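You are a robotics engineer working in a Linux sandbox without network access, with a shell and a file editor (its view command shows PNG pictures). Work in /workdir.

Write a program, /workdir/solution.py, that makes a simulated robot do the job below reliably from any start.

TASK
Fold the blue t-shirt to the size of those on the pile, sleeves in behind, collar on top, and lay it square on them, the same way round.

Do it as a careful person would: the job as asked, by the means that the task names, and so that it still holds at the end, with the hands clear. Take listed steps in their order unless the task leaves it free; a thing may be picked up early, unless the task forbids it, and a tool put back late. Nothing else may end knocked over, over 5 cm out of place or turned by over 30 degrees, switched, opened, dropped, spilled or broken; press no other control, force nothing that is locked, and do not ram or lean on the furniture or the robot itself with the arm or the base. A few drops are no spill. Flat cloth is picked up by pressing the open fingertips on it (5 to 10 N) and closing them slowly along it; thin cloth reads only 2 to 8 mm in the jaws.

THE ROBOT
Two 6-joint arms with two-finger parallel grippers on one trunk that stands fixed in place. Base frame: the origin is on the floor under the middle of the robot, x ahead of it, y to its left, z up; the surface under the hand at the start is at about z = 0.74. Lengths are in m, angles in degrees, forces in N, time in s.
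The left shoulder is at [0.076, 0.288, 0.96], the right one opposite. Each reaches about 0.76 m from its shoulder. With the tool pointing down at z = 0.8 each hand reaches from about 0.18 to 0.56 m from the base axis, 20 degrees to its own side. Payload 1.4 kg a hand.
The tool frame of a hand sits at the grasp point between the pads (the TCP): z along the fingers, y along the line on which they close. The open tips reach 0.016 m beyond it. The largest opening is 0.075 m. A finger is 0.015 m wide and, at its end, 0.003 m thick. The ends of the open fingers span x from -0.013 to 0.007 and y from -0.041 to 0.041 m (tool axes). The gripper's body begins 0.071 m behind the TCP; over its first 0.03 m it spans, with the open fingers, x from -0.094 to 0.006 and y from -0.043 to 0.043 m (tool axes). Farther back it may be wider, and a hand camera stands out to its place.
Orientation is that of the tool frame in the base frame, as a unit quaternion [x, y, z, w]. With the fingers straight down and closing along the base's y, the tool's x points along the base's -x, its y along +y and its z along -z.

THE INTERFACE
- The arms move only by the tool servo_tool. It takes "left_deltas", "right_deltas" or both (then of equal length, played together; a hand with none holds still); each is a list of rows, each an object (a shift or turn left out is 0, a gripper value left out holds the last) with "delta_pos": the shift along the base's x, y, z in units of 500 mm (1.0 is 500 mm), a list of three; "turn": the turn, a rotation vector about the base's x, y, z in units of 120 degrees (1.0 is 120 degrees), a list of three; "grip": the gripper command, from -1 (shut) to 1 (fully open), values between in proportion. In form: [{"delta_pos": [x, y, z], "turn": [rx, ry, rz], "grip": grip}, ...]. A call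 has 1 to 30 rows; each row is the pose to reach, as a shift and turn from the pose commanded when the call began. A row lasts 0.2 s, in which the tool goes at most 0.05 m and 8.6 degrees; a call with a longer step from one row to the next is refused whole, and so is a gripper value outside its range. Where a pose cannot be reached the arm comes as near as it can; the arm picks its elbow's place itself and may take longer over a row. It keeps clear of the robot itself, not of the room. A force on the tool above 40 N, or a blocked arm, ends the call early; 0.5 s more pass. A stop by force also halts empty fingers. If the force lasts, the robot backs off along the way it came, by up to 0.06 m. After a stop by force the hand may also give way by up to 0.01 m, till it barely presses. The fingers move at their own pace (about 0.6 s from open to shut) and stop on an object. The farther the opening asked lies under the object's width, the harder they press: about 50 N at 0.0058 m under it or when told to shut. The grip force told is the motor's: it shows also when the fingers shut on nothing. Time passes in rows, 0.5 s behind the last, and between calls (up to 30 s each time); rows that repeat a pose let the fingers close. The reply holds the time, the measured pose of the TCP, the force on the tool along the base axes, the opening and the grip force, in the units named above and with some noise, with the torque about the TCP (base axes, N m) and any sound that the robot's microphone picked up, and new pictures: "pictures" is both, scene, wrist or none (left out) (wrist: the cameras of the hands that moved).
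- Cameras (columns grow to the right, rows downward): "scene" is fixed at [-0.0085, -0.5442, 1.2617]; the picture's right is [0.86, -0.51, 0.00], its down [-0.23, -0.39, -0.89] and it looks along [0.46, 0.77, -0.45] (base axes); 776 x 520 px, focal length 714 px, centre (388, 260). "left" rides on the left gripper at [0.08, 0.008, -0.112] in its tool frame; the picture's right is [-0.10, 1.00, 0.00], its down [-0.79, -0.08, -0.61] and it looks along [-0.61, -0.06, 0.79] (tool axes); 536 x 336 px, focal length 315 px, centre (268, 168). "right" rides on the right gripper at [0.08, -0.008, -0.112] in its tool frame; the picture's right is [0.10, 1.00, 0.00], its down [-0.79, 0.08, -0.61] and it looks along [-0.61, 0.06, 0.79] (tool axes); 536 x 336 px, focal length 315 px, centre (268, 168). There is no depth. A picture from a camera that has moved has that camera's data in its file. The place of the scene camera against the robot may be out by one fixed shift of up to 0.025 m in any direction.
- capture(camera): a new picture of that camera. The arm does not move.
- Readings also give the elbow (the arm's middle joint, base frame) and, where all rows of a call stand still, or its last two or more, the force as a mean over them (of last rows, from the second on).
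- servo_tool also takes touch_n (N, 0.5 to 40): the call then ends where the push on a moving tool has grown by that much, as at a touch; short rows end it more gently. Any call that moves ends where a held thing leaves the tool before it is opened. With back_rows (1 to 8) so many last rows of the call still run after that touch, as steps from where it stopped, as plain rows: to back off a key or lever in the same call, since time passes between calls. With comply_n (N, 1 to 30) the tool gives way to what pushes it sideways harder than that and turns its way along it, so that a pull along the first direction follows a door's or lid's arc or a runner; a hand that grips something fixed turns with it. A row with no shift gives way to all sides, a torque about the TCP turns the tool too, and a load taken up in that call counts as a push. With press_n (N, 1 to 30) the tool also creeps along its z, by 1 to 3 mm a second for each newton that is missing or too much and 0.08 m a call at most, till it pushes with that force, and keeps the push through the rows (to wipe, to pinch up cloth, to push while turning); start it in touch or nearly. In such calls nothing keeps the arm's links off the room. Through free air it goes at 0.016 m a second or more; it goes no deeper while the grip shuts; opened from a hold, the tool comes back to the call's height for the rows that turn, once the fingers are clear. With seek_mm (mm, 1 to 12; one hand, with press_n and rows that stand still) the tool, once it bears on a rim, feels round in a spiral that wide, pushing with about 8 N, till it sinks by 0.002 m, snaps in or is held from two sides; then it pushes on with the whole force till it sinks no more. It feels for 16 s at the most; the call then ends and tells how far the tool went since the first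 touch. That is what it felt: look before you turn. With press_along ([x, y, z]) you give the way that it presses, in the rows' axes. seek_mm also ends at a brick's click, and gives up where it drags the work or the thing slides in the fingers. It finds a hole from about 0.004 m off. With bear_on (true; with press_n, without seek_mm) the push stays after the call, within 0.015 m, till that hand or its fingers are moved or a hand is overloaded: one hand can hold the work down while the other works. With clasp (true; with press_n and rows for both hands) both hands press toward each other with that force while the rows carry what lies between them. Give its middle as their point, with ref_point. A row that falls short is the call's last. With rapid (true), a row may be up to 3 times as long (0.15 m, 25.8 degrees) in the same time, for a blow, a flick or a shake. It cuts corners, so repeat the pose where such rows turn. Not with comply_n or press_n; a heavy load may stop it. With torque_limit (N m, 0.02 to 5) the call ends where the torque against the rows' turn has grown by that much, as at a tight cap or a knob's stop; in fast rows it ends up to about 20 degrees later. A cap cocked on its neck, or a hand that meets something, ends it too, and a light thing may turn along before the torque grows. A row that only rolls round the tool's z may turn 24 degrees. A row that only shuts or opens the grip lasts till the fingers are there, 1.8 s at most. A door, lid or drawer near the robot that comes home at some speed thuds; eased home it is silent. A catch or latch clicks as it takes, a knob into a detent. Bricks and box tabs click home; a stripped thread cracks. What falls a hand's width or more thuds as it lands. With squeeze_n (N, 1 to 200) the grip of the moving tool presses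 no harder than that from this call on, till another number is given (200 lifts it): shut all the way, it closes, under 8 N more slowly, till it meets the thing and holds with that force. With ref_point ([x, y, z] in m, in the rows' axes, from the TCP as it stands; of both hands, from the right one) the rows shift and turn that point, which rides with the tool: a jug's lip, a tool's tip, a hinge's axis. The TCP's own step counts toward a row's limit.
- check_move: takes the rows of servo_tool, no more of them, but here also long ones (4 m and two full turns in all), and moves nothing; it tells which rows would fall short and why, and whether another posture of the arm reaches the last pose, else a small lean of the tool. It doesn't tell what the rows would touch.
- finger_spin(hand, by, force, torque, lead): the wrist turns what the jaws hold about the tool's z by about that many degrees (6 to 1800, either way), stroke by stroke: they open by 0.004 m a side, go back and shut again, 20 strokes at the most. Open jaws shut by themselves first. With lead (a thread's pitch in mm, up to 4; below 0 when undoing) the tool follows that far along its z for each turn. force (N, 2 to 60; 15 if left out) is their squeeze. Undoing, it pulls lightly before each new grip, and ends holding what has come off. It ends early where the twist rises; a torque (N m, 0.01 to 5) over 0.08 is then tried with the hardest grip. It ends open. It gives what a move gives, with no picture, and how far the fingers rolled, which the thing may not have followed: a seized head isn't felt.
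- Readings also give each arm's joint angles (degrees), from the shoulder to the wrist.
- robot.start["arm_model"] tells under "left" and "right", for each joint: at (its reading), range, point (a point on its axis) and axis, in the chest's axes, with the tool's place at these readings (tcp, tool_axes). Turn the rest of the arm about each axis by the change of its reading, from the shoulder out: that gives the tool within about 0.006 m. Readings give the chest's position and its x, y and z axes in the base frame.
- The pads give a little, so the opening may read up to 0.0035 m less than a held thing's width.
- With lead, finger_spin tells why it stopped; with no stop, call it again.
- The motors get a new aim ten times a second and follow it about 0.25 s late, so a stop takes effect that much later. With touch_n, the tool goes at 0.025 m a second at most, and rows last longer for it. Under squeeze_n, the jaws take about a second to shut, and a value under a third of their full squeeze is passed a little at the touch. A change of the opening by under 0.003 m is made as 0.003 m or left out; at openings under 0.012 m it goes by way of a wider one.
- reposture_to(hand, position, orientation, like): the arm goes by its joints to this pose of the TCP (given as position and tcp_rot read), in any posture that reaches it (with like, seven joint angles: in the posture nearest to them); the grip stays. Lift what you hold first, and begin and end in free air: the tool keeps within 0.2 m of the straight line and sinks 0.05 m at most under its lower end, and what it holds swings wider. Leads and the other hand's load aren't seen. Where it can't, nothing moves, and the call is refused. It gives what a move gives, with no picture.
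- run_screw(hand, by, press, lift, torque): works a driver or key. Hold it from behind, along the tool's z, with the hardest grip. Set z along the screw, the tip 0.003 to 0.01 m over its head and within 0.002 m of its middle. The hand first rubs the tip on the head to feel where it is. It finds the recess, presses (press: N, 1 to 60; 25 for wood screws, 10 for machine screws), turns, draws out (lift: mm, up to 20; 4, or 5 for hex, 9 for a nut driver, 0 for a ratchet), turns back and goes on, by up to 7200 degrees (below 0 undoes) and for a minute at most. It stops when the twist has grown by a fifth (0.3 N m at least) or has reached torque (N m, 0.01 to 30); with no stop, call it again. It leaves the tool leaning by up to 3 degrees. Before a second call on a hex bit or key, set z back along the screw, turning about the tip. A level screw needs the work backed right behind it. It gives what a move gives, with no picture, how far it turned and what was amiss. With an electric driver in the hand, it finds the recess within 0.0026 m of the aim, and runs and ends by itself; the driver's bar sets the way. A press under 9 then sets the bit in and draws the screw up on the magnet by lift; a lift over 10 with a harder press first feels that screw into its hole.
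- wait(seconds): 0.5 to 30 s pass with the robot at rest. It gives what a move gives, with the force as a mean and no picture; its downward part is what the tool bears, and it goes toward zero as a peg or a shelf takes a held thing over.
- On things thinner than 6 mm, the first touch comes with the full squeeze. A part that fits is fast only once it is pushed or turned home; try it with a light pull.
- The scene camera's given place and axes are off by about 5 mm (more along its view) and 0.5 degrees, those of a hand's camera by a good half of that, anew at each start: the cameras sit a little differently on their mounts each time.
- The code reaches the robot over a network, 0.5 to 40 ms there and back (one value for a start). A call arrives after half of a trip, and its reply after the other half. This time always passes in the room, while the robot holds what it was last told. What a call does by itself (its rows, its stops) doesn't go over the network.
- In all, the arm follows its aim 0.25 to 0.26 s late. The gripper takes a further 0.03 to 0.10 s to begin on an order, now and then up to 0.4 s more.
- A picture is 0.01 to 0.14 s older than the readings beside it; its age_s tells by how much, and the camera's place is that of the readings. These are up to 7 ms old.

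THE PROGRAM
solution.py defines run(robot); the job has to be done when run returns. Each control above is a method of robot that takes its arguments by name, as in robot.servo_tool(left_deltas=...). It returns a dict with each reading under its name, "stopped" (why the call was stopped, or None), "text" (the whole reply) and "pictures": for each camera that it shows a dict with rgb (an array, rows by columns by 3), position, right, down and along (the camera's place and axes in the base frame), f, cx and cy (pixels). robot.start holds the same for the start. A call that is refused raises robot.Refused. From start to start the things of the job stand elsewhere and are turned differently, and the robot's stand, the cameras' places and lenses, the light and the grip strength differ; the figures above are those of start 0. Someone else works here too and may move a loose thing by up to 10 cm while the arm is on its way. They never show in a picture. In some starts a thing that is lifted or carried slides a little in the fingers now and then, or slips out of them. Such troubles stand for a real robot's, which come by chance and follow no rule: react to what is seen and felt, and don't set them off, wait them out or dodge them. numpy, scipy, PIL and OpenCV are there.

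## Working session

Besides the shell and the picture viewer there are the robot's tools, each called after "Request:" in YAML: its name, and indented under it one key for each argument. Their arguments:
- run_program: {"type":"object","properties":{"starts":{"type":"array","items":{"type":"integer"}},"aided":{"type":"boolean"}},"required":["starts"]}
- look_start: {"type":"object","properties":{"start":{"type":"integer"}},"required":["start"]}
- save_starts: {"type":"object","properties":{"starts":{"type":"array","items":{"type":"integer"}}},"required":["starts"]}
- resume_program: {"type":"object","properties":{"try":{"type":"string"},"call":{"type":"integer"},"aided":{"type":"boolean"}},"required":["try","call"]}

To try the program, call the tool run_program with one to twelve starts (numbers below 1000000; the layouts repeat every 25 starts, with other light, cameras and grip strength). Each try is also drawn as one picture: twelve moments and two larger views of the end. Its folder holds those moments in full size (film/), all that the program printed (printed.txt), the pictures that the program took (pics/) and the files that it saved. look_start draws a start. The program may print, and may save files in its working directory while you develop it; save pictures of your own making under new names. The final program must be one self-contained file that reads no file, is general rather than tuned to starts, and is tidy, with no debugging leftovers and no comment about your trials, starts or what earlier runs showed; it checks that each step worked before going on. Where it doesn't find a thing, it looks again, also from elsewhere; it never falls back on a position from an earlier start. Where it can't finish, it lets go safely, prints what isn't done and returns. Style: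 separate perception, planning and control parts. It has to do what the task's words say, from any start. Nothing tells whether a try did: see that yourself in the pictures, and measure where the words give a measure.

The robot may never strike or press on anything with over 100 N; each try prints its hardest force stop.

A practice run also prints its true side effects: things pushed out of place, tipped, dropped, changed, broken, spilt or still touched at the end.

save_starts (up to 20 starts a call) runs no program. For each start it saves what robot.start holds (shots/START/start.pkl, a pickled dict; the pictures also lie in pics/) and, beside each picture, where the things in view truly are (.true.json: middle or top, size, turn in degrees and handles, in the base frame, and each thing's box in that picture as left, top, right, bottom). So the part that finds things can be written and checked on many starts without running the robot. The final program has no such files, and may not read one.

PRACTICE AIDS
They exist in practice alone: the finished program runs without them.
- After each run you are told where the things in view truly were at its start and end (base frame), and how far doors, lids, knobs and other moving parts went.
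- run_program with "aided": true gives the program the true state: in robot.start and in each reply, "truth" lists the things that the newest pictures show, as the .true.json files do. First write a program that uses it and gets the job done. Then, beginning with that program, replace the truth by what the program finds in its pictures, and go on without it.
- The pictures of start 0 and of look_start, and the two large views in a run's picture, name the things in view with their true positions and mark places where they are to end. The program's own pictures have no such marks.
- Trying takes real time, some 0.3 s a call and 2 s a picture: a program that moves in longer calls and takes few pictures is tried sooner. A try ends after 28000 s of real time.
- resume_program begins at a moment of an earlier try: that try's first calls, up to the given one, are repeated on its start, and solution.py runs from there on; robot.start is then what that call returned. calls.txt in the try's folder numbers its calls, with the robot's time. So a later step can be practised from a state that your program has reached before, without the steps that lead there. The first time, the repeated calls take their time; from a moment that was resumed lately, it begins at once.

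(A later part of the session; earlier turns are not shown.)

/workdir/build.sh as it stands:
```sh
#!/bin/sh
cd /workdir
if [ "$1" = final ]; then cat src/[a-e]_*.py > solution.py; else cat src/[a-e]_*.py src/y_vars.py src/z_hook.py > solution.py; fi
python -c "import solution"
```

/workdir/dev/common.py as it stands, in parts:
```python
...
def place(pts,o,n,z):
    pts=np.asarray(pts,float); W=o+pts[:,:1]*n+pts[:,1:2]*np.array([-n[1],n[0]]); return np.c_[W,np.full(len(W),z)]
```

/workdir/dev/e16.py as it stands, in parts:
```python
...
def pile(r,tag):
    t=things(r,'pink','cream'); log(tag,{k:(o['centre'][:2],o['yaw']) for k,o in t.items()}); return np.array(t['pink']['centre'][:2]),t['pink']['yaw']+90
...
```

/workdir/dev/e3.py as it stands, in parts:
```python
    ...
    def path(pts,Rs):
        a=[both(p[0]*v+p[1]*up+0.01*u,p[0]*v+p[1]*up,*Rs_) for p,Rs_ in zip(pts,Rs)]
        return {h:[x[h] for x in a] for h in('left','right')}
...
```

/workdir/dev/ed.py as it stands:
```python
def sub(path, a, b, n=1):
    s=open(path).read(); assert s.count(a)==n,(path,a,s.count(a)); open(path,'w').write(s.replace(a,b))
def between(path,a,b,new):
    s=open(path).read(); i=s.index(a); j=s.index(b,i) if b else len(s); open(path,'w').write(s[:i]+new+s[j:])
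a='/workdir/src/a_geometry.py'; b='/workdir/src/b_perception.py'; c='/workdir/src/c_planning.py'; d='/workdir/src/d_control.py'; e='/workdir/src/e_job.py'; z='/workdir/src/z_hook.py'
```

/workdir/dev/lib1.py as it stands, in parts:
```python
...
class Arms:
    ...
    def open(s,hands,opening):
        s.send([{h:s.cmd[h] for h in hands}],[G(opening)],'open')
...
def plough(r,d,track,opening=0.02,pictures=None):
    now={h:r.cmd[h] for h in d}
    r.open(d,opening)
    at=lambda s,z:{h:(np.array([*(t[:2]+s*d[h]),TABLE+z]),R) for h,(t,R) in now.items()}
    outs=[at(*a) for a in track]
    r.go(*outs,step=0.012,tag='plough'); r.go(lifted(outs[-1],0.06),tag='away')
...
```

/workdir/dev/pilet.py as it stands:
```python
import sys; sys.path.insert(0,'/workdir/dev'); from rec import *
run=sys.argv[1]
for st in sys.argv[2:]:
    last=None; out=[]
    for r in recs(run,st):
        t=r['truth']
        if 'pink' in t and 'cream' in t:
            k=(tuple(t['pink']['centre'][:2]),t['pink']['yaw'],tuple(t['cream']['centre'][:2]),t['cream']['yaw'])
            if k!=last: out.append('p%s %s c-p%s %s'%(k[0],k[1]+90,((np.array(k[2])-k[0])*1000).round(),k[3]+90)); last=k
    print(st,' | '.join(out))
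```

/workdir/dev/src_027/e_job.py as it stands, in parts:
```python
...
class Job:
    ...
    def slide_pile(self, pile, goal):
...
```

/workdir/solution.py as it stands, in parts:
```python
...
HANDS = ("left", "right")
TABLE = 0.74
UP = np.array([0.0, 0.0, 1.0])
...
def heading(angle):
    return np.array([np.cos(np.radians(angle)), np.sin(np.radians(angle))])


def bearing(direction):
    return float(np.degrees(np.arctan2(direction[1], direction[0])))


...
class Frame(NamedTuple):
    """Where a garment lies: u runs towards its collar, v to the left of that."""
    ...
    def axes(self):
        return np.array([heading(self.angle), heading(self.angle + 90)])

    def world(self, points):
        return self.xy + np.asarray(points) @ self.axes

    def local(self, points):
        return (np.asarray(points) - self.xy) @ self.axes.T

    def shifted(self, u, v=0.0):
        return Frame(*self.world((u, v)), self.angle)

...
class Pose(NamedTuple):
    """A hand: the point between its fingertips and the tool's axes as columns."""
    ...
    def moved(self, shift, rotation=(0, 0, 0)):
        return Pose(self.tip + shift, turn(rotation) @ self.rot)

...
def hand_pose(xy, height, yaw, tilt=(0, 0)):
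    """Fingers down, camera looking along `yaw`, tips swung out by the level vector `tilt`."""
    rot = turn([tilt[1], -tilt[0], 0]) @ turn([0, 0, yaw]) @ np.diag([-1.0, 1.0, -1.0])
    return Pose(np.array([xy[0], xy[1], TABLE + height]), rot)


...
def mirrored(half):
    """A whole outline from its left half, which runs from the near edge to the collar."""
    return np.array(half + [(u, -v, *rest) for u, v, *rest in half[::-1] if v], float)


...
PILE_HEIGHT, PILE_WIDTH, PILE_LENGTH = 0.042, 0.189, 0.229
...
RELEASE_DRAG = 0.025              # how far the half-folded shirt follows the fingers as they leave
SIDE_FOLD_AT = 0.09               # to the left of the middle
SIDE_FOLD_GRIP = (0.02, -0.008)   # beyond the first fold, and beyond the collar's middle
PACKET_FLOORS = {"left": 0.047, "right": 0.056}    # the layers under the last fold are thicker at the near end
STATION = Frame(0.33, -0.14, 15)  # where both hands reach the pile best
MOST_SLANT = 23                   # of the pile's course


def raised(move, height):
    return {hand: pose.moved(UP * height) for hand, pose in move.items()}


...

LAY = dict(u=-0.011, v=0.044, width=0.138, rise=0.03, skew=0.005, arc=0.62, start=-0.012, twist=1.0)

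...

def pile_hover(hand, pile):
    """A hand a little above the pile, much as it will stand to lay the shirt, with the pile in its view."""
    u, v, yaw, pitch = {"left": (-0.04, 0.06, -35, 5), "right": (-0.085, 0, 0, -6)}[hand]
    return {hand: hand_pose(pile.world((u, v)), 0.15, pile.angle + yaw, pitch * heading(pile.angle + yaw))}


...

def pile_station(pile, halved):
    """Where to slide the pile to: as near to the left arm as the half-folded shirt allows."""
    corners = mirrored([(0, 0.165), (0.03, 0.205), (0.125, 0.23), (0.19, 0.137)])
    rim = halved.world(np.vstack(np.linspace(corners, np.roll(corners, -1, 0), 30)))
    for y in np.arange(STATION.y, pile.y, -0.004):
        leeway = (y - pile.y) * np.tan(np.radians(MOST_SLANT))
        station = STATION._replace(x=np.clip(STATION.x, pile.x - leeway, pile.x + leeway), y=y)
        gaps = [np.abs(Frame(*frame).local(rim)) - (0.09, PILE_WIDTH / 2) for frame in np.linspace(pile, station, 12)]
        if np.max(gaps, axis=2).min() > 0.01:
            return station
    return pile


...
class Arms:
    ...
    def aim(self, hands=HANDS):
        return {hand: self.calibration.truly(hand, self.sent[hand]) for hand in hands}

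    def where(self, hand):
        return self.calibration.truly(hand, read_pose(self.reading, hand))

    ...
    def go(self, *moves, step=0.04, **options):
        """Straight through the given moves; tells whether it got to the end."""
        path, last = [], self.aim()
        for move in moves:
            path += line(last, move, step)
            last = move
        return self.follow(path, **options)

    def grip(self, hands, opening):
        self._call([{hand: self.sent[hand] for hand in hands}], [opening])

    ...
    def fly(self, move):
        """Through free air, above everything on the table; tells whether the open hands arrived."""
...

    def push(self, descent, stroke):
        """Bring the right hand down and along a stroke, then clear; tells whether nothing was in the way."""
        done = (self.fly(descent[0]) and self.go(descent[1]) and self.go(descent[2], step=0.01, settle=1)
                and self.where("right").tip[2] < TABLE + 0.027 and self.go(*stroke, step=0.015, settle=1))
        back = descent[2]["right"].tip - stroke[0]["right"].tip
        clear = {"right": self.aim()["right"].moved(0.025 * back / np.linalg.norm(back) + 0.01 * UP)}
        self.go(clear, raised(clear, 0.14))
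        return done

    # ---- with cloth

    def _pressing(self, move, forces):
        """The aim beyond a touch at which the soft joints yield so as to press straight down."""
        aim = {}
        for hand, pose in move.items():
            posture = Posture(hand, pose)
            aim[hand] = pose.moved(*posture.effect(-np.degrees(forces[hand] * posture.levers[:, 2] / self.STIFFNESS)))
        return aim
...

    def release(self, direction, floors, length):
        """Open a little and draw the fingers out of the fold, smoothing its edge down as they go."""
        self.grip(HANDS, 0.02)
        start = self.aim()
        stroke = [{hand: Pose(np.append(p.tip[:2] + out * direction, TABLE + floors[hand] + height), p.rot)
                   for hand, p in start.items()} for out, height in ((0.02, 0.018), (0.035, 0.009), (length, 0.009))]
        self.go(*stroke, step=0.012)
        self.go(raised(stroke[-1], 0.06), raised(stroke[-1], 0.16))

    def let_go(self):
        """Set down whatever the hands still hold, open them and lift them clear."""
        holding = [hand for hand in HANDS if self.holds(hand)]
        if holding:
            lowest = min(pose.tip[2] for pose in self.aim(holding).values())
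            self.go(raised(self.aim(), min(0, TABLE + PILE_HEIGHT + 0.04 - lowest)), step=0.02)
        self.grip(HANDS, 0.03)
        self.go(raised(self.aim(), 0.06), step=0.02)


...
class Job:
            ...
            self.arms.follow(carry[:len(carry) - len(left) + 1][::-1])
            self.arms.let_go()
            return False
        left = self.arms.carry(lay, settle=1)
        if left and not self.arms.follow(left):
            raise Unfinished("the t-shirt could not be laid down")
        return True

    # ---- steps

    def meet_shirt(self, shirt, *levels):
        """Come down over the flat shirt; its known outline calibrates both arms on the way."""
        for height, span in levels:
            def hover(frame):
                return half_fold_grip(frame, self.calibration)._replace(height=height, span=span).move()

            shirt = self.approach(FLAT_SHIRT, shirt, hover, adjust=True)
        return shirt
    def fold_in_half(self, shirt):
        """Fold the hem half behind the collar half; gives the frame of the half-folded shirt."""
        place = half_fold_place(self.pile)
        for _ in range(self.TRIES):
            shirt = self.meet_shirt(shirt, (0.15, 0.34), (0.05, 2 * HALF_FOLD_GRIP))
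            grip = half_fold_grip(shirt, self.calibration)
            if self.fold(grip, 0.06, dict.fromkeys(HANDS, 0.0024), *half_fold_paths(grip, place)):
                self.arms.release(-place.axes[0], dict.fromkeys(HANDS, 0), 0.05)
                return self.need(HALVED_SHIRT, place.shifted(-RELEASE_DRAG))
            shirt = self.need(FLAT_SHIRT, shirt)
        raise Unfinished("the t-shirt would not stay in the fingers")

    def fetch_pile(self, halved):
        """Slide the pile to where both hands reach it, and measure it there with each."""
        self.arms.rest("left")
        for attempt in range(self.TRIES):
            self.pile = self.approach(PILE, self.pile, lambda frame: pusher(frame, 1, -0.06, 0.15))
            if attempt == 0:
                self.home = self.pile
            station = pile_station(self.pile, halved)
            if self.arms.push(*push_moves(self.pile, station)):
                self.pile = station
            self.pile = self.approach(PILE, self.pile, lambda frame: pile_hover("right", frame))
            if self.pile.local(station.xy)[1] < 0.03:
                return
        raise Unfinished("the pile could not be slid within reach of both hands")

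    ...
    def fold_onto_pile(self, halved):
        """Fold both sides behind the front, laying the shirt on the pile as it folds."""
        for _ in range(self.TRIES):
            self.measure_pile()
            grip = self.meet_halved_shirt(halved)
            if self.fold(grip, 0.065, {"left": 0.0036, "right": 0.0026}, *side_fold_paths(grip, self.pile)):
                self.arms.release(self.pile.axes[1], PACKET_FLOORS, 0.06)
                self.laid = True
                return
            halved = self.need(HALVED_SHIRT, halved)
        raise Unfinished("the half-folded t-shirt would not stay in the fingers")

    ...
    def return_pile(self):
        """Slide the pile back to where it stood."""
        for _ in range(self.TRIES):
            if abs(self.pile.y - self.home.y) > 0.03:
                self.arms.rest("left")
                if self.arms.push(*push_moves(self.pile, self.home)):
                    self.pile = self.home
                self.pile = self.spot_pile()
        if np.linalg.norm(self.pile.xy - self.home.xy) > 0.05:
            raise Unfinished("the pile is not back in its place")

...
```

```bash
cd /workdir; cat > /tmp/e1.py <<'EOF'
exec(open('/workdir/dev/ed.py').read())
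# --- planning
sub(c, '''PACKET_FLOORS = {"left": 0.047, "right": 0.056}    # the layers under the last fold are thicker at the near end
''', '''PAT_DEPTH = {"left": 0.025, "right": 0.02}         # the layers under the last fold are thicker at the near end
''')
sub(c, 'SIDE_FOLD_AT = 0.09 ', 'SIDE_FOLD_AT = 0.095')
sub(c, 'LAY = dict(u=-0.011, v=0.044, width=0.138,', 'LAY = dict(u=-0.008, v=0.062, width=0.143,')
sub(c, '''def pile_hover(hand, pile):''', '''def plough_moves(end, direction):
    """Draw the fingers out of a fold along the table, smoothing its edge down as they go."""
    stroke = [{hand: Pose(np.append(pose.tip[:2] + out * direction, TABLE + height), pose.rot)
               for hand, pose in end.items()} for out, height in ((0.02, 0.018), (0.035, 0.009), (0.05, 0.009))]
    return stroke


def pat_moves(end, direction):
    """Lift the fingers out of a fold, bring them over the lip that it leaves, and press that flat."""
    def off(out, heights):
        return {hand: pose.moved(np.append(out * direction, heights[hand])) for hand, pose in end.items()}

    return (off(0.005, dict.fromkeys(HANDS, 0.04)), off(0.016, dict.fromkeys(HANDS, 0.035)),
            off(0.016, {hand: -depth for hand, depth in PAT_DEPTH.items()}))


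def pile_hover(hand, pile):''')
between(c, 'def pile_station(', None, '''def within_slant(pile, goal):
    """The place nearest to a goal that the pile can be pushed to from its side."""
    leeway = abs(goal.y - pile.y) * np.tan(np.radians(MOST_SLANT))
    return goal._replace(x=np.clip(goal.x, pile.x - leeway, pile.x + leeway))


def pile_station(pile, halved):
    """Where to slide the pile to: as near to the left arm as the half-folded shirt allows."""
    corners = mirrored([(0, 0.165), (0.03, 0.205), (0.125, 0.23), (0.19, 0.137)])
    rim = halved.world(np.vstack(np.linspace(corners, np.roll(corners, -1, 0), 30)))
    for y in np.arange(STATION.y, pile.y, -0.004):
        station = within_slant(pile, STATION._replace(y=y))
        gaps = [np.abs(Frame(*frame).local(rim)) - (0.09, PILE_WIDTH / 2) for frame in np.linspace(pile, station, 12)]
        if np.max(gaps, axis=2).min() > 0.01:
            return station
    return pile


def pusher(pile, way, gap, height=PUSH_HEIGHT):
    """The right hand's open fingertips beside the pile, to push it to the left (way 1) or right (-1)."""
    xy = pile.world((0, -way * (PUSH_REACH + gap)))
    return {"right": hand_pose(xy, height, pile.angle - 90 * way, way * PUSH_LEAN * pile.axes[1])}


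def pushed_pile(pose, way):
    """Where the pile lies when the pushing hand is at a pose."""
    return Frame(*pose.tip[:2], bearing(pose.rot[:, 1]) - 90 + 90 * way).shifted(0, way * PUSH_REACH)


def push_moves(pile, goal, way):
    """The moves that bring the fingers down beside the pile, and those that slide it sideways to a goal.

    The fingers slip along its edge, so the pile has to turn square to its course, and to the goal's angle last.
    """
    def square_to(xy):
        return np.clip(bearing(way * (xy - pile.xy)) - 90, -MOST_SLANT - 8, MOST_SLANT + 8)

    goal, length = within_slant(pile, goal), abs(goal.y - pile.y)
    bend = goal.xy - way * min(0.1, length / 2) * heading((square_to(goal.xy) + goal.angle) / 2 + 90)
    aslant = pile._replace(angle=square_to(bend))
    course = [pile, aslant.shifted(0, way * min(0.02, length / 4)), Frame(*bend, aslant.angle), goal]
    return ([pusher(pile, way, PUSH_GAP[way], height) for height in (0.12, 0.03, PUSH_HEIGHT)],
            [pusher(frame, way, 0) for frame in course])
''')
sub(c, '''MOST_SLANT = 23                   # of the pile's course
''', '''MOST_SLANT = 23                   # of the pile's course
PUSH_HEIGHT, PUSH_LEAN = 0.011, 9  # the fingertips lead, and bear on the lowest shirt of the pile
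PUSH_REACH = PILE_WIDTH / 2 + 0.004
PUSH_GAP = {1: 0.025, -1: 0.04}   # on the way back the folded shirt may overhang the pile
''')
sub(c, '''    stroke = [{hand: Pose(np.append(pose.tip[:2] + out * direction, TABLE + height), pose.rot)
               for hand, pose in end.items()} for out, height in ((0.02, 0.018), (0.035, 0.009), (0.05, 0.009))]
    return stroke
''', '''    return [{hand: Pose(np.append(pose.tip[:2] + out * direction, TABLE + height), pose.rot)
             for hand, pose in end.items()} for out, height in ((0.02, 0.018), (0.035, 0.009), (0.05, 0.009))]
''')
# --- control
between(d, '    def push(self, descent, stroke):', '    # ---- with cloth', '''    def push(self, descent, stroke):
        """Bring the right hand down, along a stroke and clear; gives where the stroke ended, if it began."""
        end = None
        if (self.fly(descent[0]) and self.go(descent[1]) and self.go(descent[2], step=0.01, settle=1)
                and self.where("right").tip[2] < TABLE + 0.027):
            self.go(*stroke, step=0.015, settle=1)
            end = self.where("right")
        back = descent[2]["right"].tip - stroke[0]["right"].tip
        clear = {"right": self.aim()["right"].moved(0.025 * back / np.linalg.norm(back) + 0.01 * UP)}
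        self.go(clear, raised(clear, 0.14))
        return end

''')
between(d, '    def release(self, direction', '    def let_go(self)', '''    def plough(self, stroke):
        """Open a little, follow the stroke and rise clear."""
        self.grip(HANDS, 0.02)
        self.go(*stroke, step=0.012)
        self.go(raised(stroke[-1], 0.06), raised(stroke[-1], 0.16))

    def pat(self, out, over, down):
        """Open and lift out of the cloth, press on it with the fingers nearly together, and rise clear."""
        self.grip(HANDS, 0.03)
        self.go(out, step=0.012)
        self.go(over, step=0.012, opening=0.009, settle=2)
        self.go(down, step=0.008, settle=2)
        self.go(raised(down, 0.05), step=0.02)
        self.go(raised(down, 0.15))

''')
# --- job
sub(e, 'self.arms.release(-place.axes[0], dict.fromkeys(HANDS, 0), 0.05)', 'self.arms.plough(plough_moves(self.arms.aim(), -place.axes[0]))')
sub(e, 'self.arms.release(self.pile.axes[1], PACKET_FLOORS, 0.06)', 'self.arms.pat(*pat_moves(self.arms.aim(), self.pile.axes[1]))')
sub(e, '''            if self.arms.push(*push_moves(self.pile, station)):
                self.pile = station
''', '''            self.slide_pile(station)
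''')
sub(e, '''                if self.arms.push(*push_moves(self.pile, self.home)):
                    self.pile = self.home
''', '''                self.slide_pile(self.home)
''')
sub(e, '''    # ---- steps
''', '''    def slide_pile(self, goal):
        """Push the pile from its side towards a goal, and reckon its new place from how far the hand got."""
        way = 1 if goal.y >= self.pile.y else -1
        end = self.arms.push(*push_moves(self.pile, goal, way))
        if end:
            self.pile = pushed_pile(end, way)

    # ---- steps
''')
EOF
python /tmp/e1.py; ./build.sh; python - <<'EOF'
import sys; sys.path.insert(0,'/workdir')
from solution import *
for way in (1,-1):
    for a in (-10,0,17,30):
        p=Frame(.35,-.2,a); print(way,a,pushed_pile(pusher(p,way,0)['right'],way))
EOF
cat dev/fake.py | head -80
```

```text
1 -10 Frame(x=np.float64(0.35), y=np.float64(-0.2), angle=-10.0)
1 0 Frame(x=np.float64(0.35), y=np.float64(-0.19999999999999998), angle=1.4210854715202004e-14)
1 17 Frame(x=np.float64(0.35), y=np.float64(-0.19999999999999998), angle=17.0)
1 30 Frame(x=np.float64(0.3499999999999999), y=np.float64(-0.20000000000000004), angle=30.000000000000014)
-1 -10 Frame(x=np.float64(0.35), y=np.float64(-0.2), angle=-10.0)
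-1 0 Frame(x=np.float64(0.35), y=np.float64(-0.2), angle=0.0)
-1 17 Frame(x=np.float64(0.35000000000000003), y=np.float64(-0.19999999999999998), angle=-343.0)
-1 30 Frame(x=np.float64(0.3500000000000001), y=np.float64(-0.19999999999999998), angle=-330.0)
"""dry run of the job with a kinematic stand-in for the robot: checks row limits and reach"""
import sys,os; sys.path.insert(0,'/workdir/dev'); sys.path.insert(0,'/workdir'); from common import *
import lib1
src=''.join(open('/workdir/src/'+f).read() for f in sorted(os.listdir('/workdir/src')) if f[0] in 'abcde'); exec(src)
class Fake:
    class Refused(Exception): pass
    def __init__(s,i):
        s.start,s.t=load(i); s.L=dict(s.start); s.L['text']=''; s.L['stopped']=None; s.n=0; s.i=i; s.lim={}; s.lean={}
        for h in HANDS:
            for o in json.load(open(f'/workdir/shots/{i}/pics/000_{h}.true.json'))['things']: s.t[o['name']]=o
    def servo_tool(s,**a):
        import traceback; tag='.'.join([f.name for f in traceback.extract_stack()[:-1] if f.name not in('follow','go','_call','<module>','<genexpr>','<listcomp>')][-3:])
        s.n+=1; s.L=dict(s.L); T={}
        for h in HANDS:
            p0=np.array(s.L[h+'_position']); r0=Rotation.from_quat(s.L[h+'_tcp_rot']).as_matrix(); p,r=p0,r0
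            rows=a.get(h+'_deltas',[]); assert len(rows)<=30; T[h]=[]
            for row in rows:
                q,rq=p0+np.array(row['delta_pos'])*.5,turn(np.array(row['turn'])*120)@r0
                assert np.linalg.norm(q-p)<=.05 and np.linalg.norm(turn_between(r,rq))<=8.6,(tag,q-p); p,r=q,rq
                Q,D,_,_=lib1.chain(h,p+TIP*r[:,2],r); cam=p+r@(.08,0,-.112)
                R.lean[(tag,h)]=max(R.lean.get((tag,h),0),np.degrees(np.arccos(-r[2,2])))
                if D>.503 or abs(Q[3])>88 or abs(Q[5])>116 or abs(Q[4])>85 or (cam[0]<.17 and cam[2]<.9): s.lim[(s.n,tag,h)]=(Q.round(),round(D,3),cam.round(2))
                if 'grip' in row: s.L[h+'_finger_gap']=max(.005,(row['grip']+1)/2*.075)
            s.L[h+'_position']=p.tolist(); s.L[h+'_tcp_rot']=Rotation.from_matrix(r).as_quat().tolist(); s.L[h+'_wrist_force']=[0,0,8]; s.L[h+'_grasp_force']=50
        return s.L
    def capture(s,camera): return s.L
for i in map(int,sys.argv[1:]):
    R=Fake(i); o,n=shirt_frame(R.t['blue t-shirt']); P=Frame(*R.t['folded pink t-shirt']['centre'][:2],1)
    def locate(shape,views,cal,near=None,adjust=False): return Frame(*o,bearing(n)) if shape is FLAT_SHIRT else near or P
    search=lambda *a:P; Arms.view=lambda s,h:None; find_collar=lambda v,c,near,h:near; overhang=lambda *a:np.zeros(4)
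    if os.environ.get('CAL'):
        c0=globals().setdefault('_ci',Calibration.__init__); k=float(os.environ['CAL'])
        def init(s):
            c0(s)
            for h in HANDS: p=s.part(h); s.mean[p[3]]=k; s.mean[p[6]]=0.0044*k
        Calibration.__init__=init
    run(R); H=half_fold_place(P); print(i,R.n,'calls',np.round(P,3),np.round(H,3),np.round(pile_station(P,H.shifted(-.025)),3))
    print('    lean',{k[0].replace('fold_','')+k[1][0]:round(v) for k,v in R.lean.items() if v>45})
    for k,v in R.lim.items(): print('   ',k,*v)
```

```bash
cd /workdir; cat > /tmp/e2.py <<'EOF'
exec(open('/workdir/dev/ed.py').read())
sub(c, 'Frame(*pose.tip[:2], bearing(pose.rot[:, 1]) - 90 + 90 * way).shifted(0, way * PUSH_REACH)', 'Frame(*pose.tip[:2], bearing(way * pose.rot[:, 1])).shifted(-PUSH_AT, way * PUSH_REACH)')
sub(c, 'pile.world((0, -way * (PUSH_REACH + gap)))', 'pile.world((PUSH_AT, -way * (PUSH_REACH + gap)))')
sub(c, 'PUSH_REACH = PILE_WIDTH / 2 + 0.004', 'PUSH_AT, PUSH_REACH = 0.004, PILE_WIDTH / 2 + 0.004')
EOF
python /tmp/e2.py; ./build.sh; python dev/fake.py 13 15 7 3 16 0 1 2>&1 | cut -c1-200
```

```text
Done: the t-shirt lies folded on the pile.
13 55 calls [ 0.427 -0.385  1.   ] [ 0.42  0.   50.  ] [ 0.33  -0.144 15.   ]
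    lean {'in_half.fold.carryr': 59}
Done: the t-shirt lies folded on the pile.
15 55 calls [ 0.327 -0.535  1.   ] [ 0.42 -0.05 50.  ] [ 0.33  -0.196 15.   ]
    lean {'in_half.fold.carryr': 53, 'onto_pile.fold.carryl': 50}
Done: the t-shirt lies folded on the pile.
7 55 calls [ 0.377 -0.485  1.   ] [ 0.42  0.   50.  ] [ 0.33  -0.144 15.   ]
    lean {'in_half.fold.carryr': 59}
Done: the t-shirt lies folded on the pile.
3 55 calls [ 0.377 -0.335  1.   ] [ 0.42  0.   50.  ] [ 0.33  -0.144 15.   ]
    lean {'meet_shirt.approach.flyr': 46, 'find.overhead.flyr': 46, 'in_half.fold.carryr': 59}
Done: the t-shirt lies folded on the pile.
16 55 calls [ 0.327 -0.335  1.   ] [ 0.42  0.   50.  ] [ 0.33  -0.144 15.   ]
    lean {'in_half.fold.carryr': 59}
Done: the t-shirt lies folded on the pile.
0 55 calls [ 0.327 -0.485  1.   ] [ 0.42  0.   50.  ] [ 0.33  -0.144 15.   ]
    lean {'in_half.fold.carryr': 59}
Done: the t-shirt lies folded on the pile.
1 55 calls [ 0.377 -0.385  1.   ] [ 0.42  0.   50.  ] [ 0.33  -0.144 15.   ]
    lean {'in_half.fold.carryr': 59}
```

Request:
run_program:
  starts: [213,214,215,204,203,207,200,209,201,222,216,220]
  aided: true

```text
start 213: the program ran to its end; ended at 161 s after 74 calls; force stops 0; side effects: none; picture: runs/043_start213/film.png
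truly, at the start (base frame, m): blue t-shirt middle [0.505, 0.073, 0.742], its own corners (two of the hem, then the upper outer ends) [[0.252, 0.205, 0.742], [0.299, -0.125, 0.742], [0.654, -0.161, 0.743], [0.583, 0.339, 0.743]], the middle of its top edge [0.706, 0.101, 0.742], 100% lying open; folded pink t-shirt middle [0.427, -0.385, 0.771], turned -89.0 degrees; folded cream t-shirt middle [0.437, -0.381, 0.75], turned -91.0 degrees; leaf rest middle [0.425, 0.47, 0.746], turned -90.0 degrees; yellow beech leaf middle [0.467, 0.47, 0.753], turned -90.0 degrees
truly, at the end (base frame, m): blue t-shirt middle [0.418, -0.368, 0.795], its own corners (two of the hem, then the upper outer ends) [[0.508, -0.363, 0.789], [0.505, -0.36, 0.783], [0.429, -0.315, 0.782], [0.424, -0.414, 0.792]], the middle of its top edge [0.534, -0.38, 0.785], 26% lying open; folded pink t-shirt middle [0.43, -0.377, 0.771], turned -89.0 degrees; folded cream t-shirt middle [0.442, -0.376, 0.75], turned -89.0 degrees
Done: the t-shirt lies folded on the pile.

start 214: the program ran to its end; ended at 163 s after 77 calls; force stops 0; side effects: none; picture: runs/043_start214/film.png
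truly, at the start (base frame, m): blue t-shirt middle [0.524, 0.033, 0.742], its own corners (two of the hem, then the upper outer ends) [[0.298, 0.207, 0.742], [0.287, -0.126, 0.742], [0.63, -0.223, 0.743], [0.647, 0.281, 0.743]], the middle of its top edge [0.727, 0.026, 0.742], 100% lying open; folded pink t-shirt middle [0.427, -0.385, 0.771], turned -89.0 degrees; folded cream t-shirt middle [0.437, -0.381, 0.75], turned -91.0 degrees; red oak leaf middle [0.382, 0.47, 0.753], turned -90.0 degrees; green salal leaf middle [0.297, 0.47, 0.753], turned -90.0 degrees; leaf rest middle [0.425, 0.47, 0.746], turned -90.0 degrees; yellow beech leaf middle [0.467, 0.47, 0.753], turned -90.0 degrees; press lid middle [0.552, 0.47, 0.758], turned -90.0 degrees
truly, at the end (base frame, m): blue t-shirt middle [0.419, -0.368, 0.795], its own corners (two of the hem, then the upper outer ends) [[0.495, -0.351, 0.787], [0.516, -0.351, 0.783], [0.437, -0.315, 0.783], [0.413, -0.409, 0.795]], the middle of its top edge [0.534, -0.372, 0.785], 27% lying open; folded pink t-shirt middle [0.423, -0.375, 0.771], turned -87.0 degrees; green salal leaf middle [0.297, 0.47, 0.753], turned -90.0 degrees; folded cream t-shirt middle [0.436, -0.371, 0.75], turned -88.0 degrees; red oak leaf middle [0.382, 0.47, 0.753], turned -90.0 degrees; leaf rest middle [0.425, 0.47, 0.746], turned -90.0 degrees
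Done: the t-shirt lies folded on the pile.

start 215: the program ran to its end; ended at 167 s after 75 calls; force stops 0; side effects: none; picture: runs/043_start215/film.png
truly, at the start (base frame, m): blue t-shirt middle [0.445, -0.135, 0.742], its own corners (two of the hem, then the upper outer ends) [[0.186, -0.016, 0.742], [0.25, -0.343, 0.742], [0.607, -0.36, 0.743], [0.508, 0.135, 0.743]], the middle of its top edge [0.644, -0.095, 0.742], 100% lying open; red oak leaf middle [0.282, 0.32, 0.753], turned -90.0 degrees; leaf rest middle [0.325, 0.32, 0.746], turned -90.0 degrees; green salal leaf middle [0.197, 0.32, 0.753], turned -90.0 degrees; yellow beech leaf middle [0.367, 0.32, 0.753], turned -90.0 degrees; folded pink t-shirt middle [0.327, -0.535, 0.771], turned -89.0 degrees; folded cream t-shirt middle [0.337, -0.531, 0.75], turned -91.0 degrees; press lid middle [0.452, 0.32, 0.758], turned -90.0 degrees
truly, at the end (base frame, m): blue t-shirt middle [0.32, -0.524, 0.796], its own corners (two of the hem, then the upper outer ends) [[0.42, -0.483, 0.783], [0.397, -0.49, 0.783], [0.325, -0.475, 0.782], [0.333, -0.549, 0.797]], the middle of its top edge [0.435, -0.533, 0.784], 27% lying open; red oak leaf middle [0.282, 0.32, 0.753], turned -90.0 degrees; green salal leaf middle [0.197, 0.32, 0.753], turned -90.0 degrees; leaf rest middle [0.325, 0.32, 0.746], turned -90.0 degrees; yellow beech leaf middle [0.367, 0.32, 0.753], turned -90.0 degrees; press lid middle [0.452, 0.32, 0.758], turned -90.0 degrees; folded pink t-shirt middle [0.338, -0.53, 0.771], turned -87.0 degrees; press base middle [0.332, 0.53, 0.769], turned -90.0 degrees; wing nut middle [0.447, 0.485, 0.75], turned -90.0 degrees; leaf press leaflet middle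 [0.631, 0.53, 0.873], turned -90.0 degrees
Done: the t-shirt lies folded on the pile.

start 204: the program ran to its end; ended at 171 s after 74 calls; force stops 0; side effects: none; picture: runs/043_start204/film.png
truly, at the start (base frame, m): blue t-shirt middle [0.426, 0.023, 0.742], its own corners (two of the hem, then the upper outer ends) [[0.194, 0.189, 0.742], [0.195, -0.144, 0.742], [0.541, -0.229, 0.743], [0.54, 0.276, 0.743]], the middle of its top edge [0.629, 0.023, 0.742], 100% lying open; folded pink t-shirt middle [0.327, -0.435, 0.771], turned -89.0 degrees; folded cream t-shirt middle [0.337, -0.431, 0.75], turned -91.0 degrees; red oak leaf middle [0.282, 0.42, 0.753], turned -90.0 degrees; green salal leaf middle [0.197, 0.42, 0.753], turned -90.0 degrees; leaf rest middle [0.325, 0.42, 0.746], turned -90.0 degrees; yellow beech leaf middle [0.367, 0.42, 0.753], turned -90.0 degrees
truly, at the end (base frame, m): blue t-shirt middle [0.334, -0.415, 0.798], its own corners (two of the hem, then the upper outer ends) [[0.428, -0.401, 0.784], [0.419, -0.406, 0.783], [0.347, -0.373, 0.782], [0.337, -0.455, 0.796]], the middle of its top edge [0.447, -0.426, 0.787], 25% lying open; folded pink t-shirt middle [0.34, -0.422, 0.771], turned -90.0 degrees; red oak leaf middle [0.282, 0.42, 0.753], turned -90.0 degrees; green salal leaf middle [0.197, 0.42, 0.753], turned -90.0 degrees; leaf rest middle [0.325, 0.42, 0.746], turned -90.0 degrees; folded cream t-shirt middle [0.349, -0.423, 0.75], turned -91.0 degrees; yellow beech leaf middle [0.367, 0.42, 0.753], turned -90.0 degrees; press lid middle [0.452, 0.42, 0.758], turned -90.0 degrees; press base middle [0.332, 0.63, 0.769], turned -90.0 degrees; wing nut middle [0.447, 0.585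, 0.75], turned -90.0 degrees
Done: the t-shirt lies folded on the pile.

start 203: the program ran to its end; ended at 167 s after 76 calls; force stops 0; side effects: none; picture: runs/043_start203/film.png
truly, at the start (base frame, m): blue t-shirt middle [0.513, 0.104, 0.742], its own corners (two of the hem, then the upper outer ends) [[0.233, 0.159, 0.742], [0.371, -0.144, 0.742], [0.722, -0.078, 0.743], [0.512, 0.381, 0.743]], the middle of its top edge [0.697, 0.188, 0.742], 100% lying open; folded pink t-shirt middle [0.377, -0.335, 0.771], turned -89.0 degrees; leaf rest middle [0.375, 0.52, 0.746], turned -90.0 degrees; yellow beech leaf middle [0.417, 0.52, 0.753], turned -90.0 degrees; folded cream t-shirt middle [0.387, -0.331, 0.75], turned -91.0 degrees; press lid middle [0.502, 0.52, 0.758], turned -90.0 degrees
truly, at the end (base frame, m): blue t-shirt middle [0.372, -0.333, 0.794], its own corners (two of the hem, then the upper outer ends) [[0.47, -0.294, 0.783], [0.457, -0.312, 0.783], [0.38, -0.281, 0.782], [0.381, -0.368, 0.791]], the middle of its top edge [0.485, -0.345, 0.786], 27% lying open; folded pink t-shirt middle [0.382, -0.336, 0.771], turned -90.0 degrees; folded cream t-shirt middle [0.393, -0.336, 0.75], turned -90.0 degrees
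Done: the t-shirt lies folded on the pile.

start 207: the program ran to its end; ended at 166 s after 75 calls; force stops 0; side effects: none; picture: runs/043_start207/film.png
truly, at the start (base frame, m): blue t-shirt middle [0.431, -0.103, 0.742], its own corners (two of the hem, then the upper outer ends) [[0.182, 0.036, 0.742], [0.22, -0.295, 0.742], [0.574, -0.341, 0.743], [0.516, 0.16, 0.743]], the middle of its top edge [0.633, -0.08, 0.742], 100% lying open; folded pink t-shirt middle [0.377, -0.485, 0.771], turned -89.0 degrees; folded cream t-shirt middle [0.387, -0.481, 0.75], turned -91.0 degrees; green salal leaf middle [0.247, 0.37, 0.753], turned -90.0 degrees; red oak leaf middle [0.332, 0.37, 0.753], turned -90.0 degrees; leaf rest middle [0.375, 0.37, 0.746], turned -90.0 degrees; yellow beech leaf middle [0.417, 0.37, 0.753], turned -90.0 degrees; press lid middle [0.502, 0.37, 0.758], turned -90.0 degrees
truly, at the end (base frame, m): blue t-shirt middle [0.378, -0.479, 0.794], its own corners (two of the hem, then the upper outer ends) [[0.479, -0.458, 0.783], [0.455, -0.468, 0.783], [0.397, -0.425, 0.782], [0.392, -0.522, 0.794]], the middle of its top edge [0.495, -0.487, 0.783], 27% lying open; green salal leaf middle [0.247, 0.37, 0.753], turned -90.0 degrees; red oak leaf middle [0.332, 0.37, 0.753], turned -90.0 degrees; leaf rest middle [0.375, 0.37, 0.746], turned -90.0 degrees; folded pink t-shirt middle [0.393, -0.478, 0.771], turned -90.0 degrees; folded cream t-shirt middle [0.403, -0.48, 0.75], turned -90.0 degrees
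Done: the t-shirt lies folded on the pile.

start 200: the program ran to its end; ended at 168 s after 78 calls; force stops 0; side effects: none; picture: runs/043_start200/film.png
truly, at the start (base frame, m): blue t-shirt middle [0.448, -0.034, 0.742], its own corners (two of the hem, then the upper outer ends) [[0.205, 0.116, 0.742], [0.229, -0.216, 0.742], [0.581, -0.277, 0.743], [0.545, 0.226, 0.743]], the middle of its top edge [0.65, -0.019, 0.742], 100% lying open; folded pink t-shirt middle [0.327, -0.485, 0.771], turned -89.0 degrees; folded cream t-shirt middle [0.337, -0.481, 0.75], turned -91.0 degrees; red oak leaf middle [0.282, 0.37, 0.753], turned -90.0 degrees; yellow beech leaf middle [0.367, 0.37, 0.753], turned -90.0 degrees; leaf rest middle [0.325, 0.37, 0.746], turned -90.0 degrees; press lid middle [0.452, 0.37, 0.758], turned -90.0 degrees; green salal leaf middle [0.197, 0.37, 0.753], turned -90.0 degrees
truly, at the end (base frame, m): blue t-shirt middle [0.331, -0.472, 0.795], its own corners (two of the hem, then the upper outer ends) [[0.415, -0.454, 0.783], [0.412, -0.468, 0.783], [0.338, -0.432, 0.782], [0.355, -0.509, 0.798]], the middle of its top edge [0.449, -0.484, 0.781], 28% lying open; red oak leaf middle [0.282, 0.37, 0.753], turned -90.0 degrees; green salal leaf middle [0.197, 0.37, 0.753], turned -90.0 degrees; leaf rest middle [0.325, 0.37, 0.746], turned -90.0 degrees; yellow beech leaf middle [0.367, 0.37, 0.753], turned -90.0 degrees; folded pink t-shirt middle [0.334, -0.48, 0.771], turned -90.0 degrees; folded cream t-shirt middle [0.344, -0.48, 0.75], turned -90.0 degrees; press lid middle [0.452, 0.37, 0.758], turned -90.0 degrees
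Done: the t-shirt lies folded on the pile.

start 209: the program ran to its end; ended at 159 s after 78 calls; force stops 0; side effects: none; picture: runs/043_start209/film.png
truly, at the start (base frame, m): blue t-shirt middle [0.457, 0.112, 0.742], its own corners (two of the hem, then the upper outer ends) [[0.218, 0.268, 0.742], [0.233, -0.064, 0.742], [0.583, -0.134, 0.743], [0.56, 0.37, 0.743]], the middle of its top edge [0.66, 0.122, 0.742], 100% lying open; yellow beech leaf middle [0.417, 0.52, 0.753], turned -90.0 degrees; leaf rest middle [0.374, 0.52, 0.746], turned -90.0 degrees; press lid middle [0.502, 0.52, 0.758], turned -90.0 degrees; folded pink t-shirt middle [0.377, -0.335, 0.771], turned -89.0 degrees; folded cream t-shirt middle [0.387, -0.33, 0.75], turned -91.0 degrees
truly, at the end (base frame, m): blue t-shirt middle [0.384, -0.321, 0.794], its own corners (two of the hem, then the upper outer ends) [[0.465, -0.301, 0.783], [0.46, -0.309, 0.783], [0.403, -0.274, 0.782], [0.395, -0.364, 0.795]], the middle of its top edge [0.5, -0.324, 0.783], 27% lying open; folded pink t-shirt middle [0.392, -0.327, 0.771], turned -89.0 degrees; folded cream t-shirt middle [0.403, -0.327, 0.75], turned -90.0 degrees
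Done: the t-shirt lies folded on the pile.

start 201: the program ran to its end; ended at 161 s after 74 calls; force stops 0; side effects: none; picture: runs/043_start201/film.png
truly, at the start (base frame, m): blue t-shirt middle [0.505, 0.049, 0.742], its own corners (two of the hem, then the upper outer ends) [[0.247, 0.17, 0.742], [0.308, -0.157, 0.742], [0.665, -0.177, 0.743], [0.571, 0.318, 0.743]], the middle of its top edge [0.704, 0.087, 0.742], 100% lying open; folded pink t-shirt middle [0.377, -0.385, 0.771], turned -89.0 degrees; folded cream t-shirt middle [0.387, -0.381, 0.75], turned -91.0 degrees; red oak leaf middle [0.332, 0.47, 0.753], turned -90.0 degrees; green salal leaf middle [0.247, 0.47, 0.753], turned -90.0 degrees; leaf rest middle [0.375, 0.47, 0.746], turned -90.0 degrees; yellow beech leaf middle [0.417, 0.47, 0.753], turned -90.0 degrees; press lid middle [0.502, 0.47, 0.758], turned -90.0 degrees
truly, at the end (base frame, m): blue t-shirt middle [0.364, -0.377, 0.794], its own corners (two of the hem, then the upper outer ends) [[0.462, -0.357, 0.783], [0.441, -0.355, 0.783], [0.373, -0.335, 0.782], [0.373, -0.417, 0.791]], the middle of its top edge [0.479, -0.388, 0.786], 28% lying open; folded pink t-shirt middle [0.378, -0.38, 0.771], turned -89.0 degrees; folded cream t-shirt middle [0.39, -0.379, 0.75], turned -90.0 degrees; green salal leaf middle [0.247, 0.47, 0.753], turned -90.0 degrees; red oak leaf middle [0.332, 0.47, 0.753], turned -90.0 degrees; leaf rest middle [0.375, 0.47, 0.746], turned -90.0 degrees; yellow beech leaf middle [0.417, 0.47, 0.753], turned -90.0 degrees; press lid middle [0.502, 0.47, 0.758], turned -90.0 degrees; press base middle [0.382, 0.68, 0.769], turned -90.0 degrees
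Done: the t-shirt lies folded on the pile.

start 222: the program ran to its end; ended at 160 s after 74 calls; force stops 0; side effects: none; picture: runs/043_start222/film.png
truly, at the start (base frame, m): blue t-shirt middle [0.441, -0.043, 0.742], its own corners (two of the hem, then the upper outer ends) [[0.189, 0.09, 0.742], [0.235, -0.24, 0.742], [0.589, -0.277, 0.743], [0.517, 0.221, 0.742]], the middle of its top edge [0.642, -0.015, 0.742], 100% lying open; folded pink t-shirt middle [0.377, -0.435, 0.771], turned -89.0 degrees; folded cream t-shirt middle [0.387, -0.431, 0.75], turned -91.0 degrees; red oak leaf middle [0.332, 0.42, 0.753], turned -90.0 degrees; leaf rest middle [0.375, 0.42, 0.746], turned -90.0 degrees; yellow beech leaf middle [0.417, 0.42, 0.753], turned -90.0 degrees
truly, at the end (base frame, m): blue t-shirt middle [0.381, -0.432, 0.794], its own corners (two of the hem, then the upper outer ends) [[0.462, -0.416, 0.783], [0.474, -0.43, 0.783], [0.403, -0.381, 0.782], [0.395, -0.474, 0.798]], the middle of its top edge [0.499, -0.435, 0.783], 29% lying open; folded pink t-shirt middle [0.39, -0.435, 0.771], turned -89.0 degrees; folded cream t-shirt middle [0.402, -0.434, 0.75], turned -89.0 degrees
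Done: the t-shirt lies folded on the pile.

start 216: the program ran to its end; ended at 159 s after 74 calls; force stops 0; side effects: none; picture: runs/043_start216/film.png
truly, at the start (base frame, m): blue t-shirt middle [0.44, 0.1, 0.742], its own corners (two of the hem, then the upper outer ends) [[0.166, 0.181, 0.742], [0.276, -0.133, 0.742], [0.631, -0.1, 0.743], [0.465, 0.376, 0.743]], the middle of its top edge [0.631, 0.167, 0.742], 100% lying open; folded pink t-shirt middle [0.327, -0.335, 0.771], turned -89.0 degrees; folded cream t-shirt middle [0.337, -0.331, 0.75], turned -91.0 degrees; yellow beech leaf middle [0.367, 0.52, 0.753], turned -90.0 degrees; leaf rest middle [0.324, 0.52, 0.746], turned -90.0 degrees; press lid middle [0.452, 0.52, 0.758], turned -90.0 degrees
truly, at the end (base frame, m): blue t-shirt middle [0.328, -0.316, 0.796], its own corners (two of the hem, then the upper outer ends) [[0.42, -0.298, 0.783], [0.404, -0.307, 0.783], [0.34, -0.277, 0.782], [0.356, -0.363, 0.799]], the middle of its top edge [0.446, -0.325, 0.783], 27% lying open; folded pink t-shirt middle [0.335, -0.32, 0.771], turned -90.0 degrees; folded cream t-shirt middle [0.346, -0.322, 0.75], turned -91.0 degrees
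Done: the t-shirt lies folded on the pile.

start 220: the program ran to its end; ended at 173 s after 76 calls; force stops 0; side effects: none; picture: runs/043_start220/film.png
truly, at the start (base frame, m): blue t-shirt middle [0.415, -0.062, 0.742], its own corners (two of the hem, then the upper outer ends) [[0.182, 0.102, 0.742], [0.185, -0.231, 0.742], [0.532, -0.313, 0.743], [0.527, 0.192, 0.743]], the middle of its top edge [0.618, -0.06, 0.742], 100% lying open; folded pink t-shirt middle [0.327, -0.485, 0.771], turned -89.0 degrees; folded cream t-shirt middle [0.337, -0.481, 0.75], turned -91.0 degrees; red oak leaf middle [0.282, 0.37, 0.753], turned -90.0 degrees; green salal leaf middle [0.197, 0.37, 0.753], turned -90.0 degrees; leaf rest middle [0.325, 0.37, 0.746], turned -90.0 degrees; yellow beech leaf middle [0.367, 0.37, 0.753], turned -90.0 degrees; press lid middle [0.452, 0.37, 0.758], turned -90.0 degrees
truly, at the end (base frame, m): blue t-shirt middle [0.327, -0.478, 0.796], its own corners (two of the hem, then the upper outer ends) [[0.408, -0.467, 0.794], [0.411, -0.45, 0.783], [0.335, -0.429, 0.782], [0.341, -0.525, 0.791]], the middle of its top edge [0.441, -0.49, 0.793], 25% lying open; red oak leaf middle [0.282, 0.37, 0.753], turned -90.0 degrees; green salal leaf middle [0.197, 0.37, 0.753], turned -90.0 degrees; leaf rest middle [0.325, 0.37, 0.746], turned -90.0 degrees; folded pink t-shirt middle [0.334, -0.484, 0.771], turned -88.0 degrees; folded cream t-shirt middle [0.345, -0.483, 0.75], turned -89.0 degrees
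Done: the t-shirt lies folded on the pile.
```

```bash
cd /workdir; cp -r src dev/src_043; python dev/fx.py 043; python dev/pilet.py 043 213 214 215 204 203 207 200 209 201 222 216 220 | cut -c1-330; grep -h PACKET runs/043*/log.txt; grep -H '>>' runs/043*/log.txt | cut -c1-220 | sort | uniq -c | sort -rn | head -30
```

```text
043_213 -105,90 -112,-70 92,91 103,-75 neck 103,-6 top 46 over [ -0 -3 1 -13] err -3,0 -1 
043_216 -109,80 -91,-76 95,95 124,-58 neck 110,-4 top 50 over [-3 -6 -1 4] err -5,-3 1 
043_209 -106,87 -106,-74 91,100 112,-69 neck 107,3 top 39 over [ -9 -0 1 -10] err -6,1 -0 
043_214 -112,87 -95,-77 89,93 120,-72 neck 110,-1 top 42 over [ 8 -3 -1 -13] err -3,-2 1 
043_201 -110,88 -111,-85 92,87 100,-79 neck 101,-9 top 45 over [-6 5 4 -1] err 0,0 1 
043_200 -89,87 -109,-49 107,96 114,-73 neck 116,-3 top 52 over [-0 -9 4 -4] err -3,0 1 
043_222 -110,90 -88,-89 93,96 104,-92 neck 109,-3 top 44 over [-9 -0 -1 -4] err -3,0 -1 
043_203 -102,83 -107,-90 97,88 105,-79 neck 103,-8 top 35 over [-0 2 -1 -1] err -4,-3 0 
043_207 -110,81 -111,-86 96,78 92,-95 neck 101,-8 top 50 over [-9 -0 -4 -1] err -3,-3 0 
043_204 -98,87 -101,-68 100,83 110,-73 neck 107,-5 top 50 over [ 2 -9 -1 -19] err -5,2 -0 
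043_215 -107,88 -94,-84 81,99 112,-63 neck 97,-7 top 51 over [-18 2 4 -1] err -3,2 -1 
043_220 -104,76 -101,-71 93,86 122,-61 neck 106,-8 top 48 over [ 2 -6 -4 -19] err -3,0 -0 
213 p(0.427, -0.385) 1.0 c-p[10.  4.] -1.0 | p(0.35, -0.148) 18.0 c-p[10.  5.] 17.0 | p(0.43, -0.377) 1.0 c-p[12.  1.] 1.0
214 p(0.427, -0.385) 1.0 c-p[10.  4.] -1.0 | p(0.355, -0.14) 16.0 c-p[11.  6.] 16.0 | p(0.423, -0.375) 3.0 c-p[13.  4.] 2.0
215 p(0.327, -0.535) 1.0 c-p[10.  4.] -1.0 | p(0.333, -0.185) 18.0 c-p[   4. -346.] -1.0 | p(0.333, -0.185) 18.0 c-p[10.  3.] 17.0 | p(0.338, -0.53) 3.0 c-p[  5. 348.] 17.0
204 p(0.327, -0.435) 1.0 c-p[10.  4.] -1.0 | p(0.343, -0.148) 17.0 c-p[9. 5.] 16.0 | p(0.34, -0.422) 0.0 c-p[ 9. -1.] -1.0
203 p(0.377, -0.335) 1.0 c-p[10.  4.] -1.0 | p(0.346, -0.142) 17.0 c-p[10.  5.] 17.0 | p(0.382, -0.336) 0.0 c-p[11.  0.] 0.0
207 p(0.377, -0.485) 1.0 c-p[10.  4.] -1.0 | p(0.334, -0.165) 17.0 c-p[10.  5.] 17.0 | p(0.393, -0.478) 0.0 c-p[10. -2.] 0.0
200 p(0.327, -0.485) 1.0 c-p[10.  4.] -1.0 | p(0.341, -0.144) 16.0 c-p[10.  5.] 16.0 | p(0.334, -0.48) 0.0 c-p[10.  0.] 0.0
209 p(0.377, -0.335) 1.0 c-p[10.  5.] -1.0 | p(0.339, -0.156) 17.0 c-p[11.  6.] 17.0 | p(0.392, -0.327) 1.0 c-p[11.  0.] 0.0
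201 p(0.377, -0.385) 1.0 c-p[10.  4.] -1.0 | p(0.344, -0.141) 16.0 c-p[  43. -240.] -1.0 | p(0.344, -0.141) 16.0 c-p[11.  6.] 16.0 | p(0.378, -0.38) 1.0 c-p[12.  1.] 0.0
222 p(0.377, -0.435) 1.0 c-p[10.  4.] -1.0 | p(0.335, -0.141) 17.0 c-p[10.  6.] 17.0 | p(0.39, -0.435) 1.0 c-p[12.  1.] 1.0
216 p(0.327, -0.335) 1.0 c-p[10.  4.] -1.0 | p(0.336, -0.148) 16.0 c-p[11.  4.] 15.0 | p(0.335, -0.32) 0.0 c-p[11. -2.] -1.0
220 p(0.327, -0.485) 1.0 c-p[10.  4.] -1.0 | p(0.344, -0.149) 17.0 c-p[9. 5.] 17.0 | p(0.334, -0.484) 2.0 c-p[11.  1.] 1.0
PACKET [20] (0.3425 -0.4800 -0.3) true [0.334, -0.48, 0.771]
PACKET [18] (0.3725 -0.3900 0.1) true [0.378, -0.38, 0.771]
PACKET [19] (0.3825 -0.3493 5.5) true [0.382, -0.336, 0.771]
PACKET [18] (0.3375 -0.4243 5.1) true [0.34, -0.422, 0.771]
PACKET [18] (0.3875 -0.4948 1.9) true [0.393, -0.478, 0.771]
PACKET [19] (0.3975 -0.3401 -0.7) true [0.392, -0.327, 0.771]
PACKET [18] (0.4275 -0.3851 -0.4) true [0.43, -0.377, 0.771]
PACKET [19] (0.4324 -0.3841 6.9) true [0.423, -0.375, 0.771]
PACKET [18] (0.3275 -0.5394 4.9) true [0.338, -0.53, 0.771]
PACKET [18] (0.3425 -0.3247 2.0) true [0.335, -0.32, 0.771]
PACKET [18] (0.3325 -0.4993 5.3) true [0.334, -0.484, 0.771]
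PACKET [18] (0.3975 -0.4496 2.9) true [0.39, -0.435, 0.771]
      1 runs/043_start220/log.txt:  >> stopped in row 7 (right hand): the held thing left the tool; the commanded pose is now the measured one
      1 runs/043_start220/log.txt:  >> stopped in row 7 (left hand): the held thing left the tool; the commanded pose is now the measured one
      1 runs/043_start215/log.txt:  >> stopped in row 7 (left hand): the held thing left the tool; the commanded pose is now the measured one
      1 runs/043_start214/log.txt:  >> left hand out of reach, approached as far as the arm can: row 5 (row 5: the arm would meet the robot's body; short by 0.009 m and 0.0 degrees)
      1 runs/043_start214/log.txt:  >> left hand out of reach, approached as far as the arm can: row 1 (row 1: the arm would meet the robot's body; short by 0.017 m and 0.0 degrees)
      1 runs/043_start213/log.txt:  >> left hand out of reach, approached as far as the arm can: row 6 (row 6: the arm would meet the robot's body; short by 0.01 m and 0.0 degrees)
      1 runs/043_start209/log.txt:  >> stopped in row 7 (right hand): the held thing left the tool; the commanded pose is now the measured one
      1 runs/043_start209/log.txt:  >> left hand out of reach, approached as far as the arm can: row 5 (row 5: the arm would meet the robot's body; short by 0.006 m and 0.0 degrees)
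      1 runs/043_start209/log.txt:  >> left hand out of reach, approached as far as the arm can: row 1 (row 1: the arm would meet the robot's body; short by 0.014 m and 0.0 degrees)
      1 runs/043_start207/log.txt:  >> stopped in row 7 (right hand): the held thing left the tool; the commanded pose is now the measured one
      1 runs/043_start207/log.txt:  >> stopped in row 1 (right hand): the held thing left the tool; the commanded pose is now the measured one
      1 runs/043_start207/log.txt:  >> left hand out of reach, approached as far as the arm can: row 6 (row 6: the arm would meet the robot's body; short by 0.009 m and 0.0 degrees)
      1 runs/043_start200/log.txt:  >> stopped in row 7 (left hand): the held thing left the tool; the commanded pose is now the measured one
      1 runs/043_start200/log.txt:  >> stopped in row 1 (left hand): the held thing left the tool; the commanded pose is now the measured one
```

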